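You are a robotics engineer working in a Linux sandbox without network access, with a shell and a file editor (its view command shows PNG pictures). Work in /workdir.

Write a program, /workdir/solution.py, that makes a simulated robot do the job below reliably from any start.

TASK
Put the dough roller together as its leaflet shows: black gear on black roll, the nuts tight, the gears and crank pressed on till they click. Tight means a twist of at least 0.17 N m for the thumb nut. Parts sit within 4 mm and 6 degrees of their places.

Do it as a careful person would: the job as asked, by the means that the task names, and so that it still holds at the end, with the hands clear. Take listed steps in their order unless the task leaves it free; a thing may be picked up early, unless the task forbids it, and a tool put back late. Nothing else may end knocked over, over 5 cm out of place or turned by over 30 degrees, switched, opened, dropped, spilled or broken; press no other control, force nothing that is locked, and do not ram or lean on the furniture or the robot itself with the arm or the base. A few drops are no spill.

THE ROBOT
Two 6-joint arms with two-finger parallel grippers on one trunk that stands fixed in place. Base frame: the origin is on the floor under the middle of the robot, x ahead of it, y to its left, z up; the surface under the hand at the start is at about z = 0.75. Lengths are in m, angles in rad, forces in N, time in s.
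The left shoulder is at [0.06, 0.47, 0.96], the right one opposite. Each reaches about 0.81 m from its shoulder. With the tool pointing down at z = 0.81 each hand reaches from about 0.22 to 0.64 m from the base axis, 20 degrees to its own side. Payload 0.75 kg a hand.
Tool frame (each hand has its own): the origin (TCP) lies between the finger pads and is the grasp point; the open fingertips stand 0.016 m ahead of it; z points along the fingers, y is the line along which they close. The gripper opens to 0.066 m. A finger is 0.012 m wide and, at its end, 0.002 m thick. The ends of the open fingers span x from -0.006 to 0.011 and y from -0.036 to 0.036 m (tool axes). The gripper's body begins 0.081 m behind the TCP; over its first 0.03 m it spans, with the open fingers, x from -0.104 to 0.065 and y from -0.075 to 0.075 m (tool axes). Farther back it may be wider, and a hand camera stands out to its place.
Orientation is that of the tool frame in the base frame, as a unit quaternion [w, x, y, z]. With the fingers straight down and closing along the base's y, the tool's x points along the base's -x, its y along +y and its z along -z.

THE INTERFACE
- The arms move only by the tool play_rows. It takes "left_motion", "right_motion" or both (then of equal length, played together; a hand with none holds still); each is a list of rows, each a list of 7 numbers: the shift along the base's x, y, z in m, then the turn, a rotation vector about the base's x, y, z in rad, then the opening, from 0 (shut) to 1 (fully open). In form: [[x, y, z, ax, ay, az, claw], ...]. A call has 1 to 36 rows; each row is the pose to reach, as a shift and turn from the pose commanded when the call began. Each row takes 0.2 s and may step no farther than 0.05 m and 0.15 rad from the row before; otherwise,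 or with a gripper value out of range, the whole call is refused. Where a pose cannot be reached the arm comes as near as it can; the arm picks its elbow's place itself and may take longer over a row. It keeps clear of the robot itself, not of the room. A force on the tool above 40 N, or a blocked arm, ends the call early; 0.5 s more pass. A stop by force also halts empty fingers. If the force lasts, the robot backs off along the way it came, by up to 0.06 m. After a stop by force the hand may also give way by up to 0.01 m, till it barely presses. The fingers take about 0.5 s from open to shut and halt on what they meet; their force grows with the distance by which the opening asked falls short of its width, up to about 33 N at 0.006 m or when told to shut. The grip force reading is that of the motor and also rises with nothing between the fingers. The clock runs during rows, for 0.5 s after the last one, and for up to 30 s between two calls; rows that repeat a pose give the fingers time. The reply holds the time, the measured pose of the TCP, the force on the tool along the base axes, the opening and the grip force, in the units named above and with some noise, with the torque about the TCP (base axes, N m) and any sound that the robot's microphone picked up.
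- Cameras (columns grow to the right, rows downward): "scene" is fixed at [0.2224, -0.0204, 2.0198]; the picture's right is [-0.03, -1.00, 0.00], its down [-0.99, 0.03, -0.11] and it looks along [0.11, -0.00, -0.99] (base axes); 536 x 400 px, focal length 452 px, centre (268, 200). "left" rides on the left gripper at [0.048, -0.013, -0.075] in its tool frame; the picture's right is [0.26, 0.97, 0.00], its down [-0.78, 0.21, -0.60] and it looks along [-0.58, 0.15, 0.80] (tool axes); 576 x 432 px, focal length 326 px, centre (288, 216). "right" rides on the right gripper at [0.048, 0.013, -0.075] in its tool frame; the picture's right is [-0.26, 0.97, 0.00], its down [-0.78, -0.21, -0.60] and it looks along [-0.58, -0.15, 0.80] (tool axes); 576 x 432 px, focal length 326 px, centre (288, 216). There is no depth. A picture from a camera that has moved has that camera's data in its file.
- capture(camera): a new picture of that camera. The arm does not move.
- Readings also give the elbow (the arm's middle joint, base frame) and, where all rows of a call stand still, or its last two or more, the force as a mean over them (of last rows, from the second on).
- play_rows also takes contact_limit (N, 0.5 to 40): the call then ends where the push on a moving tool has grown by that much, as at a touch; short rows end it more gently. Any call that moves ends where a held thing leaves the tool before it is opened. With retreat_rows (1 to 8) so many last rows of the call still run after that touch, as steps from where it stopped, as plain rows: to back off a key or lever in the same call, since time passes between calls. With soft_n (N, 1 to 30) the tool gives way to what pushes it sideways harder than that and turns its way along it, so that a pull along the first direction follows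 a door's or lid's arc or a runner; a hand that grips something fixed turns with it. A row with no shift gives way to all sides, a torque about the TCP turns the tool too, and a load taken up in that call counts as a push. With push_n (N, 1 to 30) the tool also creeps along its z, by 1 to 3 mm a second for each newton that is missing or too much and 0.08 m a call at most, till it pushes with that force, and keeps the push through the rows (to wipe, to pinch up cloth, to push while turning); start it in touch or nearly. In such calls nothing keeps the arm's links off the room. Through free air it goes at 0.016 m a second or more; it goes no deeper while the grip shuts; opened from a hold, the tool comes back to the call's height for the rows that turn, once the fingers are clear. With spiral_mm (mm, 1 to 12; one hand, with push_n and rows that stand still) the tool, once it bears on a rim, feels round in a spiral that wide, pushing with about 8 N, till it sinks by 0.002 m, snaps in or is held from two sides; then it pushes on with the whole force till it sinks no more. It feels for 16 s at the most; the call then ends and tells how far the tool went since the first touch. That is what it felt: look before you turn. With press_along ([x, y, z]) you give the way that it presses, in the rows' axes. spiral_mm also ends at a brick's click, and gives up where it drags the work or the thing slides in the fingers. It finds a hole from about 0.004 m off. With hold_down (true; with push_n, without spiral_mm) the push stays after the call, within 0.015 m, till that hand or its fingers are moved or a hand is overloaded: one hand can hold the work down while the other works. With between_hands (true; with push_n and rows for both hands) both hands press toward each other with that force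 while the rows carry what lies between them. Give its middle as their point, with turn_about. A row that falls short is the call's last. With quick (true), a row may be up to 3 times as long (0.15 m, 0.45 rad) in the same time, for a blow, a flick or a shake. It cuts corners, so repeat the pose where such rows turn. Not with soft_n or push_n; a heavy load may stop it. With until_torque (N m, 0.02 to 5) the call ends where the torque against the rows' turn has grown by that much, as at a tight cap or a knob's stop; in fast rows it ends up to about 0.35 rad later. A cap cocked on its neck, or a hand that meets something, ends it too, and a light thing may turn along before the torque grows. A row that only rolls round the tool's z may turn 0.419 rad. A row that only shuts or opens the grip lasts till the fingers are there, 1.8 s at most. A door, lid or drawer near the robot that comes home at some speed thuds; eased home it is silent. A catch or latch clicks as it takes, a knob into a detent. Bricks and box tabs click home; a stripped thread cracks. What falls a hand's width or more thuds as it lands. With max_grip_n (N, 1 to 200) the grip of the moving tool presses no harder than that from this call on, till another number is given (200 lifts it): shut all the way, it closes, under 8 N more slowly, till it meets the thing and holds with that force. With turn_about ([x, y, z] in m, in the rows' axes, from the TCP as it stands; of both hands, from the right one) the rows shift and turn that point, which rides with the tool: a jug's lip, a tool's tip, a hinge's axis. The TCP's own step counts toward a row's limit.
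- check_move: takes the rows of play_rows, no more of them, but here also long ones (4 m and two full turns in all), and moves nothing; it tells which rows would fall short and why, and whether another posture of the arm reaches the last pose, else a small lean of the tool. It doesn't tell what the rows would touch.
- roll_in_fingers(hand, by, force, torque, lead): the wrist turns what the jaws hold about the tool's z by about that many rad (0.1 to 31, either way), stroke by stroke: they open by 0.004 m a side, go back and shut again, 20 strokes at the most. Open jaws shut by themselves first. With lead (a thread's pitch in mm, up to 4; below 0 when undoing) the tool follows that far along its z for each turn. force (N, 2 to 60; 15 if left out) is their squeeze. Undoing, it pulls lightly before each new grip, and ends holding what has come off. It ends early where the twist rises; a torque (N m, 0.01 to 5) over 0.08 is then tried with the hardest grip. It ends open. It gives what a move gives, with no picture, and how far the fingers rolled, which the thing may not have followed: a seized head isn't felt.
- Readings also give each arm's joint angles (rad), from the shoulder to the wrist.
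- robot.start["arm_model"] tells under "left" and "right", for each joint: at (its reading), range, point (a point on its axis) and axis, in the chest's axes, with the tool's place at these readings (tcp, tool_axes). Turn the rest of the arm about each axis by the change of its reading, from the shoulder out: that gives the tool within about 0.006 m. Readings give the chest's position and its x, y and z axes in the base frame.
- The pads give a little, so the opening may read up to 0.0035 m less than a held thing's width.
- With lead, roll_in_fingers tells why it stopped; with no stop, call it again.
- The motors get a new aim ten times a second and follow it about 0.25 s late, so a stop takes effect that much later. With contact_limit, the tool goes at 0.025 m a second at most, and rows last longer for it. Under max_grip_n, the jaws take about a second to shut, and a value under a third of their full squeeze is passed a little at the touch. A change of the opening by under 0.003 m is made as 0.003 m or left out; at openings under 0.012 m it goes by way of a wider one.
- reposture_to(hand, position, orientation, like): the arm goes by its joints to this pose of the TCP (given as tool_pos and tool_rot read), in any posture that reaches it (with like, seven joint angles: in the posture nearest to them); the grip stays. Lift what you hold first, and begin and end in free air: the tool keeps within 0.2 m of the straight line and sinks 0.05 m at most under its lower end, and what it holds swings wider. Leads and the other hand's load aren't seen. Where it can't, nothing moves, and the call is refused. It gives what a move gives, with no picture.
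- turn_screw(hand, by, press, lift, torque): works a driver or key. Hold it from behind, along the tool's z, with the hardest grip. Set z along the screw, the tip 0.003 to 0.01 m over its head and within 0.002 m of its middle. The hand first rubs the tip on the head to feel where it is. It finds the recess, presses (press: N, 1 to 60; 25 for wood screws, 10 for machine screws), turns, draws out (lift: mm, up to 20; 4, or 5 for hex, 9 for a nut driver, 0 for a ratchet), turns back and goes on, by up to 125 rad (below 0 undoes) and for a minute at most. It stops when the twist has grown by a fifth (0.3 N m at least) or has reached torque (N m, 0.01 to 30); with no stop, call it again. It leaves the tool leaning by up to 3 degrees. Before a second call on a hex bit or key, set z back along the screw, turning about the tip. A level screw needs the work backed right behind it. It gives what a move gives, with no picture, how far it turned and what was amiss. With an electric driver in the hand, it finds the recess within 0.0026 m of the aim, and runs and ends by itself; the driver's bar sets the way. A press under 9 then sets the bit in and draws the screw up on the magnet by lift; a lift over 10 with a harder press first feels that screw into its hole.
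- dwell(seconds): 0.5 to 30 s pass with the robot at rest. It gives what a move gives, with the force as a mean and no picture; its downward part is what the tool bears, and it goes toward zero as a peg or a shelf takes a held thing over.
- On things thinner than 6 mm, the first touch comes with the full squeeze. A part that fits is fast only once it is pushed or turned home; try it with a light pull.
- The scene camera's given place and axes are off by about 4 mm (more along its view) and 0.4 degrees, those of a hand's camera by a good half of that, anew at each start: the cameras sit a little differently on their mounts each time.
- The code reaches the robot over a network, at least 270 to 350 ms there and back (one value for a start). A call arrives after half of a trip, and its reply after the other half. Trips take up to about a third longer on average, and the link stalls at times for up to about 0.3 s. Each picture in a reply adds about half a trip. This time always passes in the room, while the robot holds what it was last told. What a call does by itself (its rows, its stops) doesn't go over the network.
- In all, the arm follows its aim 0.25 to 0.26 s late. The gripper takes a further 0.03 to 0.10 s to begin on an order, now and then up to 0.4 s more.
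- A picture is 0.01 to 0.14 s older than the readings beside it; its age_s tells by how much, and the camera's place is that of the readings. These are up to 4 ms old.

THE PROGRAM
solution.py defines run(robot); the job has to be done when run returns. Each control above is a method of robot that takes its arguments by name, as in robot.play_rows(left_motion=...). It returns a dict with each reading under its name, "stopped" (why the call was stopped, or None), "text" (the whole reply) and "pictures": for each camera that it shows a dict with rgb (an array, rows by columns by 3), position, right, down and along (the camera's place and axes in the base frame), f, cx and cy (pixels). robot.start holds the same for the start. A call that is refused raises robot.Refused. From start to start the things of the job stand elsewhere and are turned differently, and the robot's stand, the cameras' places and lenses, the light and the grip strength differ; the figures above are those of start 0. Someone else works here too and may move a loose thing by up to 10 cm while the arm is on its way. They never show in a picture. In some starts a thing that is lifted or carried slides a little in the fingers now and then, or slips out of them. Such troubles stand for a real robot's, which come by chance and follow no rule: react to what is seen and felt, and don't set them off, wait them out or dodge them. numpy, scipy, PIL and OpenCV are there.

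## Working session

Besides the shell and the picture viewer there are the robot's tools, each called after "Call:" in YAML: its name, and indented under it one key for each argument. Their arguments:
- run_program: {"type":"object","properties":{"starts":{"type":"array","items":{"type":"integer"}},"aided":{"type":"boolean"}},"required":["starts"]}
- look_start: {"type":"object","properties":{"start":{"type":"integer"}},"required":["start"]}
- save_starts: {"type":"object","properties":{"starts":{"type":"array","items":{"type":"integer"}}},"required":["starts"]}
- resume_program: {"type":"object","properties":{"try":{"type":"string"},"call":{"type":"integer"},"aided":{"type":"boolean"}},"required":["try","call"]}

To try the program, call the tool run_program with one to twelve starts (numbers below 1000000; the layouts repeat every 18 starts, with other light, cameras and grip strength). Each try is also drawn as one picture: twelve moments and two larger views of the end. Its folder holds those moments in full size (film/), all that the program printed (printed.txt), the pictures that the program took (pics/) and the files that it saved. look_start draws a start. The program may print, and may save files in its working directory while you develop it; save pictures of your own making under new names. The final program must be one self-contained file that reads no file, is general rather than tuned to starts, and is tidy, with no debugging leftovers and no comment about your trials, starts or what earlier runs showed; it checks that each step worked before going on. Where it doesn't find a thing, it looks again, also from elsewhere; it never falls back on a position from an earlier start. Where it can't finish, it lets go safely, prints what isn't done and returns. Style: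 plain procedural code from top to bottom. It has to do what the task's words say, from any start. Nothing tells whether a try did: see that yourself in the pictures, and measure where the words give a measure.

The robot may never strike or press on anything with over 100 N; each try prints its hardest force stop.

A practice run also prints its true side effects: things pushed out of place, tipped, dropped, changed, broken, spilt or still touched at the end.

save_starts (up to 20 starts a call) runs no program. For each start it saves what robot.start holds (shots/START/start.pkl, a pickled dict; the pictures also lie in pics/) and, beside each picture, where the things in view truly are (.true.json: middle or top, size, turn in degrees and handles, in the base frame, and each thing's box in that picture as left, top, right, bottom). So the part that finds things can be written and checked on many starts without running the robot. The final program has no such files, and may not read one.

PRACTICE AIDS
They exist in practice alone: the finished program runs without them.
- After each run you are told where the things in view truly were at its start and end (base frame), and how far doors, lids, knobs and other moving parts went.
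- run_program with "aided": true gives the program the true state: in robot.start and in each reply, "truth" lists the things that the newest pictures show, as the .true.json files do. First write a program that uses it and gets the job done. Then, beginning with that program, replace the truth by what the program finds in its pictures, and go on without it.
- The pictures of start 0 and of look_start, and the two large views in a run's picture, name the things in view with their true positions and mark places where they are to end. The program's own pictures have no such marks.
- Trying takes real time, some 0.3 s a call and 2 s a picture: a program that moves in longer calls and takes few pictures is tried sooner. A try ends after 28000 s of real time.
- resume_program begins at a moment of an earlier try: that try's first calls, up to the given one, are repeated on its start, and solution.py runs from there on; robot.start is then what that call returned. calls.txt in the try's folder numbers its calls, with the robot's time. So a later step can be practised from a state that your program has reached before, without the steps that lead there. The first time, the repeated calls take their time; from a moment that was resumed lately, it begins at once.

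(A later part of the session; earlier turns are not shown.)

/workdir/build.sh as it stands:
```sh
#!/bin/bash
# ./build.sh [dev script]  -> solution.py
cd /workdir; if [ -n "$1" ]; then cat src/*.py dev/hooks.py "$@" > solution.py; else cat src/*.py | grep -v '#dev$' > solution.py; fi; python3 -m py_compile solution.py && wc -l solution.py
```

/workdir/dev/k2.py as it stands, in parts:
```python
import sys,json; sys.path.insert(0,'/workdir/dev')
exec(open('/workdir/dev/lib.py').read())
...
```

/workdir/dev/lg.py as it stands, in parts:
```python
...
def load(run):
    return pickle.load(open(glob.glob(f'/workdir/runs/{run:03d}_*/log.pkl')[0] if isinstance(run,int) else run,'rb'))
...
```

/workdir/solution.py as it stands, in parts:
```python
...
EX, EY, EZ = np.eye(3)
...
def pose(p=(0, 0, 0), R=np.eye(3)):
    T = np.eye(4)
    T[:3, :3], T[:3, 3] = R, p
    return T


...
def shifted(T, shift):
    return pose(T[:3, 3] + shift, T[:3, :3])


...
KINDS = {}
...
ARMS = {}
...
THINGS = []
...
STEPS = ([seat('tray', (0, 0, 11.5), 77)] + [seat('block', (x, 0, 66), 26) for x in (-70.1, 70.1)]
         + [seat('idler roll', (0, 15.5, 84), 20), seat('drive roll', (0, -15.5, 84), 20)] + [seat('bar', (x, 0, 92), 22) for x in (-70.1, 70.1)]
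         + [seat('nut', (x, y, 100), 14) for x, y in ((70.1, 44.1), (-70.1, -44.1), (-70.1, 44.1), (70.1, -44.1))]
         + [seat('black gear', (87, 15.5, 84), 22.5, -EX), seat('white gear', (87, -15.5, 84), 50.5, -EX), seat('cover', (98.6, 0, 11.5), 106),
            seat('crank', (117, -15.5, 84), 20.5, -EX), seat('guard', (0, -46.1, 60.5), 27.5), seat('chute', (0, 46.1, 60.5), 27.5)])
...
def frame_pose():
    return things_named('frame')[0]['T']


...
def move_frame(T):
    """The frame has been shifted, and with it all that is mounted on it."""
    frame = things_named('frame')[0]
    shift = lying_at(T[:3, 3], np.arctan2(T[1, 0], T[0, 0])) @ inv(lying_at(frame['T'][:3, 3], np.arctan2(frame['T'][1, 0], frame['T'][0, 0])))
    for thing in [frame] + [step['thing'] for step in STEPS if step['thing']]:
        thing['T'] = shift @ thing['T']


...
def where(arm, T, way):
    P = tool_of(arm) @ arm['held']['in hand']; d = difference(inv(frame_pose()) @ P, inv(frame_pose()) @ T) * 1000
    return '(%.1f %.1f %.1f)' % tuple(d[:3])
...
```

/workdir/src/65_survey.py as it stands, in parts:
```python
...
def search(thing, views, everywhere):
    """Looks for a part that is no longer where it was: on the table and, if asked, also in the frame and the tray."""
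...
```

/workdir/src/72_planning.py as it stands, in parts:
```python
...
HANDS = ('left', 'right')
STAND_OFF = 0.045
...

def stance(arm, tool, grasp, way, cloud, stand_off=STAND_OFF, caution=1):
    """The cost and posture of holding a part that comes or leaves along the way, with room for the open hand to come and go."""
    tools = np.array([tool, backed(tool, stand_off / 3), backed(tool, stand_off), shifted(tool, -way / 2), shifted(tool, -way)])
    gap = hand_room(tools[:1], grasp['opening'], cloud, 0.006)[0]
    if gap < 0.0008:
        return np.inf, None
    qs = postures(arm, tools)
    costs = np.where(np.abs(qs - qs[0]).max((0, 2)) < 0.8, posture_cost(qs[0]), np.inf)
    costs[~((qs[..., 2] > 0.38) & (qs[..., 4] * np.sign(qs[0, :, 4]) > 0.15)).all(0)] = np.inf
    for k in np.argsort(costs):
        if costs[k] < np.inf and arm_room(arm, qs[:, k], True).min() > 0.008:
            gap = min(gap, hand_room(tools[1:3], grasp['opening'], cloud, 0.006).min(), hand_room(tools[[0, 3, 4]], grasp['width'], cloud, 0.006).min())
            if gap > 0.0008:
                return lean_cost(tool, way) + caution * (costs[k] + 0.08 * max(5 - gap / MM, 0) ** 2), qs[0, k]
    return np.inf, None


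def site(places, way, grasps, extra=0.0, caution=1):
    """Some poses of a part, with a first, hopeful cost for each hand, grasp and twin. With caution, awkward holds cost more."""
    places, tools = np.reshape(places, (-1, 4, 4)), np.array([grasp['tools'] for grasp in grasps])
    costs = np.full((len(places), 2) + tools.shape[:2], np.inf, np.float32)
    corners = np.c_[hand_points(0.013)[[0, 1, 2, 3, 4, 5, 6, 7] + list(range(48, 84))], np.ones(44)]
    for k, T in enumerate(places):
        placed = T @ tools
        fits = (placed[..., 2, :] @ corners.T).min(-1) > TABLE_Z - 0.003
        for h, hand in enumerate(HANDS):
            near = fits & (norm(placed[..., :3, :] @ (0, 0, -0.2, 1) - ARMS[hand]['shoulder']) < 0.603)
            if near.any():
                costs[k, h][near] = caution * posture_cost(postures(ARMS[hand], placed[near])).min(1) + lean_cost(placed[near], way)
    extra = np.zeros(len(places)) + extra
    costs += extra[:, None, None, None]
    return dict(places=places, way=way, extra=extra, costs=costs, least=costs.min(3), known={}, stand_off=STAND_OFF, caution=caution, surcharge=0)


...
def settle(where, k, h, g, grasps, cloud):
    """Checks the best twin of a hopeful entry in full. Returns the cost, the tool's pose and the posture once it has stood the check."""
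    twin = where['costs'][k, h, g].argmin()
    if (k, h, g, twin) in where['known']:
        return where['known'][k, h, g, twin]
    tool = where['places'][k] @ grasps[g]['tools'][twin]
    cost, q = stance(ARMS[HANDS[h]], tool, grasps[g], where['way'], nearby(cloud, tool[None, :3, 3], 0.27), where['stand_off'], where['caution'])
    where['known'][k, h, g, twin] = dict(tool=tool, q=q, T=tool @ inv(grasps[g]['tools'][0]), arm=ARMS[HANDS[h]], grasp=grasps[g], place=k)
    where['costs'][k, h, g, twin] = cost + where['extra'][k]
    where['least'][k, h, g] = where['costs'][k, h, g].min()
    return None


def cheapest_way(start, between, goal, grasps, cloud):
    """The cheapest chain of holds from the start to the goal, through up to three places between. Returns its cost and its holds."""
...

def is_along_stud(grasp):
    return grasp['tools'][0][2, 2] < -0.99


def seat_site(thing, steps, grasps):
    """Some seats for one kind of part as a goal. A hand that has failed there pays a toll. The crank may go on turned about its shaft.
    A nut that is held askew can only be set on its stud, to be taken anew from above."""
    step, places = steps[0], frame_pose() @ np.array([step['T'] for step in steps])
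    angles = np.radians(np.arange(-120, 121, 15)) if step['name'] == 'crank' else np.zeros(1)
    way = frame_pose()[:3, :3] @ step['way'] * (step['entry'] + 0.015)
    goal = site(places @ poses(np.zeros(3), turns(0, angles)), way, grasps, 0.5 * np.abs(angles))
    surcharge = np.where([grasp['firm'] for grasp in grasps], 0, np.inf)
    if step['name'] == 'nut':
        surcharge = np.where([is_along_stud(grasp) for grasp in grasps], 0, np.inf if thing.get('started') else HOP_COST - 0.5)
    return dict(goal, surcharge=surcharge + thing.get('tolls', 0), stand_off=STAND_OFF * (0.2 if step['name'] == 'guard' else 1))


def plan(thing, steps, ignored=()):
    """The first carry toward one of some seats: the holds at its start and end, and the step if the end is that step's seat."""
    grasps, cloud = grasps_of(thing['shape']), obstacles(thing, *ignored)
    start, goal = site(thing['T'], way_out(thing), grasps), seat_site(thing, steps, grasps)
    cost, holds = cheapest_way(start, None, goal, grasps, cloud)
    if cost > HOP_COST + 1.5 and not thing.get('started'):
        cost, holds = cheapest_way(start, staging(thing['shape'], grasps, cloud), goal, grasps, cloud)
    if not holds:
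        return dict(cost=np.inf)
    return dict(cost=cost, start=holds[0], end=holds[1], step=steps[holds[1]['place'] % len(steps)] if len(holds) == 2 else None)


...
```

```bash
cd /workdir && ls runs/048_start2002; for s in 2002 2007 2003 2062; do echo == $s; cat runs/048_start$s/*.txt | grep -E "PLAN|stroke|feel|SETBACK|STEP|entry|grip" | cut -c1-190 | head -40; done
```

```text
calls.txt
film
film.png
log.pkl
pics
printed.txt
solution.py
trace.txt
== 2002
[64 218s cpu42 p26] PLAN nut 2.7 right [ 0.  0. 11.] [-0.32  0.31 -0.9 ] [ 0.47  0.17 -0.87] [-70.1 -44.1]
[75 240s cpu42 p28]   grip 24.1 of 24.0
[94 281s cpu43 p31]   feel (1.2 -0.9 9.4) (0.3 -0.2 4.0) (0.5 -0.4 3.0) (0.6 -0.5 3.0)
[95 281s cpu44 p32]   entry nut 0 3.0 seen (-0.0 0.3 2.9) of 9.0
[105 304s cpu45 p36] STEP nut NOT DONE
[105 304s cpu45 p36] PLAN nut 0.0 left [ 0.  0. 11.] [-0.    0.01 -1.  ] [-0. -0. -1.] [-70.1 -44.1]
[115 334s cpu46 p38]   grip 23.7 of 24.0
[119 340s cpu47 p40]   feel (0.3 -1.1 3.8)
[122 348s cpu47 p40]   stroke 3.7 False [-71.49 -39.06 123.53] F [4.2, -3.1, -4.3] T [0.02, -0.05, 0.1] w 0.0218 g 15.1
[127 360s cpu47 p40]   stroke 8.4 False [-70.33 -44.48 126.69] F [-1.3, 2.1, -2.7] T [-0.04, -0.06, 0.02] w 0.0226 g 13.9
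[128 362s cpu47 p40] SETBACK in finishing enough
[138 384s cpu49 p44] STEP nut NOT DONE
[143 399s cpu50 p46] PLAN nut 0.0 right [ 0.  0. 11.] [ 0. -0. -1.] [-0. -0. -1.] [ 70.1 -44.1]
[150 412s cpu50 p48]   grip 23.7 of 24.0
[167 446s cpu51 p51]   feel (-0.1 0.3 14.3) (0.2 0.0 12.1) (-0.5 0.7 7.7) (-0.2 0.3 5.3) (-0.1 0.4 5.3)
[168 446s cpu51 p52]   entry nut 0 5.6 seen (-0.7 0.5 5.4) of 9.0
[171 454s cpu51 p52]   stroke 0.3 True [ 85.51 -32.56 128.54] F [0.8, -0.9, 1.3] T [0.0, -0.04, -0.01] w 0.0 g 0.6
[185 476s cpu51 p52]   stroke 5.1 False [ 72.1  -41.35 125.52] F [3.5, 2.2, -0.6] T [0.0, -0.16, -0.01] w 0.0226 g 14.3
[192 491s cpu51 p52]   stroke 9.9 False [ 72.06 -41.51 126.63] F [0.6, -0.7, -0.6] T [-0.05, -0.13, 0.02] w 0.0226 g 14.6
[193 492s cpu51 p52] SETBACK in finishing enough
[203 516s cpu53 p56] STEP nut NOT DONE
== 2007
[69 230s cpu34 p26] PLAN nut 2.6 right [ 0.  0. 11.] [-0.17  0.2  -0.97] [ 0.16 -0.2  -0.97] [ 70.1 -44.1]
[79 250s cpu34 p28]   grip 22.7 of 24.0
[98 288s cpu35 p31]   feel (-0.7 1.2 16.0) (-0.8 -0.2 11.5) (-0.4 -0.5 7.7) (-0.1 -0.3 6.4) (-0.1 -0.5 6.4)
[99 288s cpu36 p32]   entry nut 0 6.3 seen (0.1 -0.1 6.3) of 9.0
[109 310s cpu38 p36] STEP nut NOT DONE
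[109 310s cpu38 p36] PLAN nut 0.0 right [ 0.  0. 11.] [ 0.05  0.   -1.  ] [ 0.  0. -1.] [ 70.1 -44.1]
[119 330s cpu39 p38]   grip 22.1 of 24.0
[123 336s cpu40 p40]   feel (-0.3 0.1 5.8)
[126 342s cpu40 p40]   stroke 3.7 False [ 70.26 -43.16 125.55] F [-2.7, -2.6, 0.9] T [0.13, -0.23, 0.08] w 0.0224 g 16.5
[130 352s cpu40 p40]   stroke 8.4 False [ 68.39 -44.25 125.39] F [-0.4, -0.4, -0.7] T [-0.08, 0.05, 0.0] w 0.0224 g 16.0
[131 354s cpu40 p40] SETBACK in finishing enough
[141 374s cpu42 p44] STEP nut NOT DONE
[145 388s cpu43 p46] PLAN nut 2.7 right [ 0.  0. 11.] [ 0.09  0.49 -0.87] [ 0.18  0.47 -0.87] [-70.1 -44.1]
[152 401s cpu44 p48]   grip 22.4 of 24.0
[177 453s cpu45 p51]   feel (-0.5 0.1 17.0) (-0.5 -0.7 16.1) R(1.5 0.7 16.2) (-0.8 -0.0 12.8) (-0.9 1.0 12.2) R(0.8 -0.2 10.9) (-0.2 -0.0 6.6) (-0.1 0.3 5.0) (-0.0 0.3 5.0)
[178 453s cpu45 p52]   entry nut 0 5.1 seen (-0.3 -0.1 5.2) of 9.0
[188 473s cpu47 p56] STEP nut NOT DONE
[188 473s cpu47 p56] PLAN nut 1.8 left [ 0.  0. 11.] [ 0.03  0.01 -1.  ] [ 0.  0. -1.] [-70.1 -44.1]
[197 495s cpu48 p58]   grip 22.1 of 24.0
[202 502s cpu49 p60]   feel (-0.2 -0.2 7.1) (-0.2 -0.1 7.1)
[205 508s cpu49 p60]   stroke 3.7 False [-69.45 -45.34 128.43] F [-3.4, 3.0, 1.6] T [0.04, 0.05, 0.03] w 0.0224 g 17.6
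[211 523s cpu49 p60]   stroke 8.5 False [-69.53 -44.28 123.79] F [3.7, -3.4, -5.5] T [0.1, 0.05, 0.0] w 0.0224 g 15.0
[215 529s cpu49 p60] SETBACK in finishing enough
[225 551s cpu51 p64] STEP nut NOT DONE
== 2003
[67 221s cpu41 p26] PLAN nut 2.6 right [ 0.  0. 11.] [ 0.21 -0.18 -0.96] [ 0.4   0.29 -0.87] [-70.1 -44.1]
[77 247s cpu41 p28]   grip 22.8 of 24.0
[94 279s cpu42 p31]   feel (0.5 0.0 13.9) (0.2 0.6 12.5) (-0.2 0.7 10.5) (-0.7 0.5 8.6) (-0.5 0.6 5.7) (-0.6 0.8 5.6)
[95 279s cpu42 p32]   entry nut 0 5.9 seen (-0.8 1.5 5.1) of 9.0
[105 300s cpu44 p36] STEP nut NOT DONE
[105 300s cpu44 p36] PLAN nut inf
[105 300s cpu44 p36] SETBACK no way to take hold of the nut again
[105 300s cpu44 p36] PLAN nut inf
[105 300s cpu44 p36] SETBACK no way to take hold of the nut again
[105 300s cpu44 p36] PLAN nut inf
[105 300s cpu44 p36] SETBACK no way to take hold of the nut again
[105 300s cpu44 p36] PLAN nut inf
[105 300s cpu44 p36] SETBACK no way to take hold of the nut again
[109 310s cpu46 p38] PLAN nut 0.0 right [ 0.  0. 11.] [ 0. -0. -1.] [ 0.  0. -1.] [ 70.1 -44.1]
[116 322s cpu46 p40]   grip 23.8 of 24.0
[132 352s cpu47 p43]   feel (0.1 -0.7 14.1) (0.3 -0.5 10.6) (0.1 -0.3 8.5) (0.5 -0.1 6.0) (0.5 -0.2 6.0)
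[133 352s cpu48 p44]   entry nut 0 5.6 seen (1.0 0.5 5.6) of 9.0
[136 357s cpu48 p44]   stroke 0.5 True [ 82.23 -42.6  126.24] F [2.0, 0.3, 3.8] T [-0.06, 0.15, 0.01] w 0.018 g 14.5
[150 377s cpu48 p44]   stroke 5.3 False [ 69.16 -43.94 127.35] F [1.8, 1.5, -0.3] T [0.0, 0.08, 0.03] w 0.0228 g 15.8
[154 386s cpu48 p44]   stroke 10.1 False [ 70.52 -43.47 127.05] F [-2.2, -2.2, 0.0] T [-0.06, -0.17, 0.01] w 0.0226 g 13.0
[155 388s cpu48 p44] SETBACK in finishing enough
[165 407s cpu50 p48] STEP nut NOT DONE
== 2062
[68 239s cpu36 p26] PLAN nut 2.6 right [ 0.  0. 11.] [-0.15  0.21 -0.97] [ 0.22 -0.13 -0.97] [ 70.1 -44.1]
[75 253s cpu36 p28]   grip 23.0 of 24.0
[92 292s cpu38 p31]   feel (-0.2 1.1 15.7) R(1.2 0.9 16.7) (0.3 -0.2 11.7) (0.3 0.6 9.0) (0.1 0.1 5.5) (0.2 0.3 5.3)
[93 292s cpu38 p32]   entry nut 0 5.5 seen (0.5 0.4 5.4) of 9.0
[103 311s cpu40 p36] STEP nut NOT DONE
[103 311s cpu40 p36] PLAN nut 0.1 right [ 0.  0. 11.] [ 0.02  0.   -1.  ] [ 0. -0. -1.] [ 70.1 -44.1]
[113 331s cpu41 p38]   grip 23.2 of 24.0
[117 337s cpu42 p40]   feel (0.6 -0.1 4.1)
[121 346s cpu42 p40]   stroke 2.7 False [ 77.07 -48.78 127.01] F [-8.4, 0.0, 2.0] T [-0.22, 0.11, 0.11] w 0.0 g 25.2
[139 387s cpu44 p44] STEP nut NOT DONE
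[251 725s cpu76 p93] SETBACK the nut is not to be found
[366 1072s cpu104 p144] SETBACK the nut is not to be found
[417 1238s cpu116 p166] PLAN nut 2.6 right [ 0.  0. 11.] [ 0.08  0.25 -0.97] [ 0.25 -0.07 -0.97] [ 70.1 -44.1]
[426 1258s cpu116 p168]   grip 23.0 of 24.0
[427 1260s cpu116 p168] SETBACK stopped: stopped in row 7 (right hand): the held thing left the tool; the commanded pose is now the measured one
[427 1260s cpu116 p168] RECOVERY SETBACK the nut has slipped out of the fingers
[435 1280s cpu121 p170] PLAN nut 3.0 right [ 0.  0. 11.] [ 0.18 -0.46 -0.87] [ 0.35  0.36 -0.87] [-70.1 -44.1]
[444 1306s cpu121 p172]   grip 22.7 of 24.0
[475 1370s cpu122 p175]   feel (1.0 0.5 14.1) (0.8 0.4 12.9) R(0.6 1.0 12.8) (0.0 -0.0 10.3) (0.0 0.4 10.5) R(0.1 0.6 10.5) (-0.1 0.0 8.0) (-0.3 -0.0 5.9) (-0.7 0.4 5.7)
[476 1370s cpu123 p176]   entry nut 0 5.9 seen (-0.8 0.6 5.6) of 9.0
[486 1392s cpu124 p180] STEP nut NOT DONE
[486 1392s cpu124 p180] PLAN nut inf
[486 1392s cpu124 p180] SETBACK no way to take hold of the nut again
[486 1392s cpu124 p180] PLAN nut inf
[486 1392s cpu124 p180] SETBACK no way to take hold of the nut again
[486 1392s cpu124 p180] PLAN nut inf
[486 1392s cpu124 p180] SETBACK no way to take hold of the nut again
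```

```bash
cd /workdir && cp bak/src_v2/80_fitting.py src/80_fitting.py && python3 - <<'E'
import glob,re
rows=[]
for f in sorted(glob.glob('runs/04[0-4]_*/trace.txt')+glob.glob('runs/03[5-9]_*/trace.txt')):
    L=open(f).read().splitlines();first=True;entry=False
    for i,l in enumerate(L):
        if 'PLAN nut' in l: first=True;entry=False
        if 'entry nut' in l: entry=True
        m=re.search(r'stroke ([-\d.]+) (\w+)',l)
        if m and first:
            first=False
            end=next((x for x in L[i:] if 'STEP' in x or 'SETBACK' in x),'')
            rows.append((float(m[1]),entry,'STEP nut done' in end,f[5:-10]))
import numpy as np
for lo,hi in ((-9,0.3),(0.3,1),(1,2),(2,3),(3,6)):
    for e in (True,False):
        r=[x for x in rows if lo<=x[0]<hi and x[1]==e];print(lo,hi,'direct' if e else 'retaken',len(r),[(x[0],x[3]) for x in r if not x[2]])
E
f=$(ls -d runs/04[0-4]_start2002 | tail -1); grep -nE "PLAN nut|stroke|STEP nut|SETBACK|seat |entry nut|grip " $f/trace.txt | cut -c1-200 | grep -B7 -A6 -E "stroke -?0\.[0-9]" | head -60
```

```text
-9 0.3 direct 0 []
-9 0.3 retaken 36 []
0.3 1 direct 7 []
0.3 1 retaken 19 [(0.3, '043_start2002'), (0.3, '044_start2002')]
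1 2 direct 34 []
1 2 retaken 3 []
2 3 direct 1 []
2 3 retaken 2 []
3 6 direct 31 []
3 6 retaken 8 []
4:[934 2160s cpu3 p8]   stroke 0.3 False [-70.17  42.48 127.61] F [-2.9, 3.0, -0.7] T [-0.06, -0.02, 0.0] w 0.0226 g 17.3
10:[956 2187s cpu3 p19]   stroke 5.1 False [-70.37  44.14 126.28] F [2.4, -1.0, 0.4] T [0.14, 0.11, 0.03] w 0.0241 g 12.5
16:[976 2210s cpu3 p29]   stroke 9.8 False [-70.46  44.53 127.72] F [-2.9, 3.5, -0.9] T [0.09, 0.0, 0.04] w 0.0226 g 13.0
22:[998 2242s cpu4 p36]   stroke 14.6 False [-70.47  44.64 124.62] F [3.8, -3.7, 0.2] T [0.14, 0.09, 0.04] w 0.0241 g 15.9
28:[1008 2259s cpu4 p36]   stroke 19.4 False [-70.29  44.14 125.45] F [-0.4, 0.3, 0.7] T [0.04, -0.1, 0.07] w 0.0229 g 15.2
34:[1018 2277s cpu4 p36]   stroke 24.2 False [-70.26  43.96 126.28] F [-1.7, 0.6, 0.3] T [-0.04, -0.07, 0.04] w 0.0241 g 12.9
40:[1028 2293s cpu4 p36]   stroke 29.0 False [-70.56  44.81 127.2 ] F [3.0, -1.3, 0.9] T [0.08, 0.06, 0.01] w 0.0229 g 15.7
```

```bash
cd /workdir && grep -nE "PLAN nut|stroke|STEP nut|SETBACK|seat |entry nut|grip |feel" runs/043_start2002/trace.txt | cut -c1-220 | grep -B8 -A5 -E "stroke 0\.3" | head -50; head -9 runs/044_start2002/trace.txt | cut -c1-200; grep -n "" runs/046_start2062/calls.txt | sed -n '835,880p' | cut -c1-60 | paste - - -
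```

```text
425:[885 2066s cpu154 p183]   grip 22.2 of 24.0
434:[900 2098s cpu155 p186]   feel (0.9 -0.4 16.0) (-0.4 0.5 13.1) (0.2 0.2 9.6) (0.1 0.5 6.2) (-0.5 0.9 6.1)
437:[901 2098s cpu156 p187]   entry nut 0 6.0 seen (-0.9 0.6 6.1) of 9.0
439:[907 2110s cpu157 p189]   seat 0.33 0.6 [109 145] [-0.75  0.81  5.49  1.55  0.86  0.  ] truth (array([0.3, 0.7, 5.5]), 0, None)
441:[911 2123s cpu158 p191]   seat 0.28 0.44 [117 145 140 161] [-0.63  0.66  5.58  2.1  -0.87  0.  ] truth (array([0.3, 0.7, 5.5]), 0, None)
442:[911 2123s cpu158 p191] STEP nut NOT DONE
443:[911 2123s cpu158 p191] PLAN nut 0.1 left [ 0.  0. 11.] [ 0.04 -0.02 -1.  ] [ 0. -0. -1.] [-70.1  44.1]
448:[920 2148s cpu159 p193]   grip 22.2 of 24.0
452:[925 2154s cpu160 p195]   stroke 0.3 False [-70.19  43.17 127.49] F [-0.9, 0.2, -0.9] T [-0.03, 0.06, 0.01] w 0.0226 g 18.0
459:[941 2180s cpu161 p197]   seat 0.18 0.19 [160 123] [ 0.64  1.03 -0.48 -0.03  0.02 -0.  ] truth (array([ -0.2, -88.3,  -0.5]), 0, None)
461:[945 2192s cpu162 p199]   seat 0.15 0.17 [160 122 127 107] [ 0.15  0.25 -0.52 -0.02 -0.03  0.  ] truth (array([ -0.2, -88.3,  -0.5]), 0, None)
462:[945 2192s cpu162 p199] STEP nut NOT DONE
473:[1058 2523s cpu176 p249] SETBACK the nut is not to be found
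483:[1170 2855s cpu192 p298] SETBACK the nut is not to be found
[923 2151s cpu2 p0] dwell None 
[928 2151s cpu2 p5]   held 0.35 0.35 [121] 17 [ 0.26  0.19 -0.39 -0.    0.07  0.  ] [ 0.56  0.38 -0.7  -0.52  0.49  0.  ] 22.2
[928 2151s cpu3 p5]   frame 0.69 0.69 [359] [-0.01 -0.06 -0.42 -0.06 -0.02 -0.15]
[934 2160s cpu3 p8]   stroke 0.3 False [-70.17  42.48 127.61] F [-2.9, 3.0, -0.7] T [-0.06, -0.02, 0.0] w 0.0226 g 17.3
[938 2164s cpu3 p10]    twist 0.0 -2.155
[940 2166s cpu3 p11]    twist -0.01 -2.217
[942 2167s cpu3 p12]    twist 0.04 -2.278
[944 2169s cpu3 p13]    twist 0.02 -2.335
[946 2171s cpu3 p14]    twist 0.05 -2.398
835:835 2076.7 s reposture_to	836:836 2079.8 s play_rows	837:837 2082.3 s play_rows
838:838 2084.0 s play_rows	839:839 2086.2 s play_rows	840:840 2089.3 s play_rows
841:841 2091.4 s play_rows	842:842 2093.9 s play_rows	843:843 2096.7 s play_rows
844:844 2097.1 s capture	845:845 2099.6 s play_rows	846:846 2101.2 s reposture_to
847:847 2104.3 s play_rows	848:848 2104.7 s capture	849:849 2109.4 s play_rows
850:850 2109.8 s capture	851:851 2115.9 s play_rows	852:852 2116.3 s capture
853:853 2124.7 s play_rows	854:854 2127.8 s play_rows	855:855 2128.2 s capture
856:856 2130.7 s play_rows	857:857 2131.1 s capture	858:858 2139.4 s play_rows
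859:859 2145.9 s play_rows	860:860 2146.3 s capture	861:861 2150.5 s play_rows
862:862 2150.9 s capture	863:863 2159.3 s play_rows	864:864 2161.6 s play_rows
865:865 2161.9 s capture	866:866 2167.6 s play_rows	867:867 2167.9 s capture
868:868 2202.0 s play_rows	869:869 2204.5 s play_rows	870:870 2206.4 s play_rows
871:871 2208.5 s play_rows	872:872 2213.5 s play_rows	873:873 2215.4 s play_rows
874:874 2217.7 s play_rows	875:875 2220.5 s play_rows	876:876 2220.9 s capture
877:877 2224.7 s play_rows	878:878 2225.0 s capture	879:879 2229.1 s play_rows
880:880 2229.4 s capture		
```

```bash
cd /workdir && python3 - <<'E'
import sys
sys.path.insert(0,'/workdir/dev');from ed import *
sub('72',"""    return dict(places=places, way=way, extra=extra, costs=costs, least=costs.min(3), known={}, stand_off=STAND_OFF, caution=caution, surcharge=0)""",
"""    return dict(places=places, way=way, extra=extra, costs=costs, least=costs.min(3), known={}, stand_off=STAND_OFF, caution=caution,
                surcharge=0, on_stud=False)""")
sub('72',"""    where['known'][k, h, g, twin] = dict(""","""    if where['on_stud'] and is_along_stud(grasps[g]) and cost < np.inf:
        cost += stroke_cost(ARMS[HANDS[h]], q)
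    where['known'][k, h, g, twin] = dict(""")
sub('72','''def stance(arm,''','''def is_along_stud(grasp):
    return grasp['tools'][0][2, 2] < -0.99


def stroke_cost(arm, q):
    """The wrist should have room for a long first stroke, so that a nut's thread has caught well before the fingers open."""
    return max(q[5] * arm['side'], 0)


def stance(arm,''')
s=open('src/72_planning.py').read()
old='''def is_along_stud(grasp):
    return grasp['tools'][0][2, 2] < -0.99


def seat_site'''
assert old in s
open('src/72_planning.py','w').write(s.replace(old,'def seat_site'))
sub('72',"""    return dict(goal, surcharge=surcharge + thing.get('tolls', 0), stand_off=STAND_OFF * (0.2 if step['name'] == 'guard' else 1))""",
"""    return dict(goal, surcharge=surcharge + thing.get('tolls', 0), stand_off=STAND_OFF * (0.2 if step['name'] == 'guard' else 1),
                on_stud=step['name'] == 'nut')""")
sub('72',"""    cost, holds = cheapest_way(start, None, goal, grasps, cloud)
    if cost > HOP""","""    start['on_stud'] = goal['on_stud'] and thing.get('started')
    cost, holds = cheapest_way(start, None, goal, grasps, cloud)
    if cost > HOP""")
E
cat > /tmp/c.py <<'E'
F,T=pickle.load(open('/tmp/nut.pkl','rb'));move_frame(F);sh=KINDS['nut']
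for s in STEPS:
    if s['name'] in ('tray','block','drive roll','idler roll','bar'):
        THINGS.append(dict(shape=KINDS[s['name']],T=frame_pose()@s['T'],state='fixed'))
nut=dict(shape=sh,T=T,state='loose');THINGS.append(nut)
real=stroke_cost
for step in [s for s in STEPS if s['name']=='nut']:
  for started in (True,False):
    out=[]
    for stroke_cost in (lambda a,q:0,real):
        nut.pop('way',None)
        if started: nut.update(T=shifted(frame_pose()@step['T'],0.0055*EZ),started=True,way=-0.029*EZ)
        else: nut.update(T=pose((0.45,-0.3,0.758)),started=False)
        t=time.time();w=plan(nut,[step]);h=w['start' if started else 'end']
        out+=[(round(float(w['cost']),2),h['arm']['hand'],round(float(h['q'][5]*h['arm']['side']),2),bool(is_along_stud(h['grasp'])),round(time.time()-t,1))]
    print(step['T'][:2,3],started,out)
  THINGS.append(dict(shape=sh,T=frame_pose()@step['T'],state='fixed'))
E
time python3 dev/t25.py 46 2062 /tmp/c.py; ./build.sh; python3 dev/lint.py | grep -v "unused local"; diff bak/final_v2.py solution.py
```

```text
[ 0.53 -0.02  0.75] {'near': np.float64(0.3000000000000001), 'right': np.float64(-0.6839999999999999), 'depth': 0.8, 'length': 1.2}
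[0.07 0.04] True [(0.08, 'right', 1.28, True, 0.3), (0.08, 'right', -2.64, True, 0.1)]
[0.07 0.04] False [(0.08, 'right', 1.28, True, 0.1), (0.08, 'right', -1.6, True, 0.1)]
[-0.07 -0.04] True [(0.08, 'left', -0.1, True, 0.1), (0.08, 'left', -0.1, True, 0.1)]
[-0.07 -0.04] False [(2.84, 'right', -1.82, False, 0.2), (2.84, 'right', -1.82, False, 0.2)]
[-0.07  0.04] True [(0.09, 'left', 2.65, True, 0.1), (0.12, 'left', -1.28, True, 0.2)]
[-0.07  0.04] False [(2.94, 'right', -2.56, False, 0.1), (2.94, 'right', -2.56, False, 0.1)]
[ 0.07 -0.04] True [(0.08, 'right', 1.67, True, 0.1), (0.08, 'right', -1.73, True, 0.2)]
[ 0.07 -0.04] False [(0.08, 'right', 1.67, True, 0.1), (0.08, 'right', -1.73, True, 0.1)]
3041 solution.py
unused ['BLOB', 'across_x', 'run']
225c225
<            'yellow', 1.5, rests=(EZ, EX, -EZ), tilts=(13, 26), twofold=True)
---
>            'yellow', 1.5, rests=(EZ, EX, EY, -EZ), tilts=(13, 26), twofold=True)
1404a1405,1425
> def edge_out(arm, width):
>     """Takes the hand straight out of a narrow place, toward where it has room to open so wide. The fingers stay as they are."""
>     cloud, claw, tool, exits = obstacles(), arm['claw'], tool_of(arm), []
>     least = np.clip(clearance(arm, arm['q'], arm['width'], cloud)[0] - 0.001, 0.001 if arm['held'] else -1, 0.004)
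>     for direction in unit(RNG.normal(size=(150, 3)) + 0.7 * EZ - 1.2 * tool[:3, 2]):
>         qs, narrowest = [arm['q']], 0.01
>         for distance in np.arange(0.006, 0.16, 0.006):
>             try:
>                 qs = qs + [nearest_posture(arm, shifted(tool, distance * direction), qs[-1])]
>             except Setback:
>                 break
>             narrowest = min(narrowest, clearance(arm, qs[-1], arm['width'], cloud)[0])
>             if narrowest < least or abs(qs[-1][4]) < 0.2:
>                 break
>             exits.append((clearance(arm, qs[-1], width, cloud)[0] + narrowest + 0.1 * distance, qs[1:]))
>     if exits:
>         arm['claw'] = min(claw, arm['width'] / OPEN)
>         follow(arm, max(exits, key=lambda way: way[0])[1], hold=1)
>         arm['claw'] = claw
> 
> 
1407a1429
>     width = max(arm['width'], arm['claw'] * OPEN)
1409c1431,1434
<         corners = route(arm, goal, max(arm['width'], arm['claw'] * OPEN))
---
>         corners = route(arm, goal, width)
>         if corners is None and clearance(arm, arm['q'], width, obstacles())[0] < 0.024:
>             edge_out(arm, width)
>             corners = route(arm, goal, width)
1722c1747
< STANDS = {'drive roll': (), 'idler roll': (), 'white gear': (EX, -EX, EZ), 'black gear': (EX, -EX, EZ), 'block': (EZ, EX, EY), 'nut': (EZ, EX),
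---
> STANDS = {'drive roll': (), 'idler roll': (), 'white gear': (EX, -EX, EZ), 'black gear': (EX, -EX, EZ), 'block': (EZ, EX, EY), 'nut': (EZ, EX, -EZ),
1743a1769,1777
> def is_along_stud(grasp):
>     return grasp['tools'][0][2, 2] < -0.99
> 
> 
> def stroke_cost(arm, q):
>     """The wrist should have room for a long first stroke, so that a nut's thread has caught well before the fingers open."""
>     return max(q[5] * arm['side'], 0)
> 
> 
1775c1809,1810
<     return dict(places=places, way=way, extra=extra, costs=costs, least=costs.min(3), known={}, stand_off=STAND_OFF, caution=caution, surcharge=0)
---
>     return dict(places=places, way=way, extra=extra, costs=costs, least=costs.min(3), known={}, stand_off=STAND_OFF, caution=caution,
>                 surcharge=0, on_stud=False)
1820a1856,1857
>     if where['on_stud'] and is_along_stud(grasps[g]) and cost < np.inf:
>         cost += stroke_cost(ARMS[HANDS[h]], q)
1852,1855d1888
< def is_along_stud(grasp):
<     return grasp['tools'][0][2, 2] < -0.99
< 
< 
1866c1899,1900
<     return dict(goal, surcharge=surcharge + thing.get('tolls', 0), stand_off=STAND_OFF * (0.2 if step['name'] == 'guard' else 1))
---
>     return dict(goal, surcharge=surcharge + thing.get('tolls', 0), stand_off=STAND_OFF * (0.2 if step['name'] == 'guard' else 1),
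>                 on_stud=step['name'] == 'nut')
1872a1907
>     start['on_stud'] = goal['on_stud'] and thing.get('started')
2946c2981
<             if finished() or setbacks and setbacks[-8:] == setbacks[-1:] * 8:
---
>             if finished() or setbacks and setbacks[-5:] == setbacks[-1:] * 5:
real	0m3.890s
user	0m4.465s
sys	0m0.188s
```

```bash
cd /workdir && cp solution.py bak/final_v3.py && rm -rf bak/src_v3 && cp -r src bak/src_v3 && grep -cE "note\(|snap\(|keep\(|open\(|truth" solution.py
```

```text
2
```

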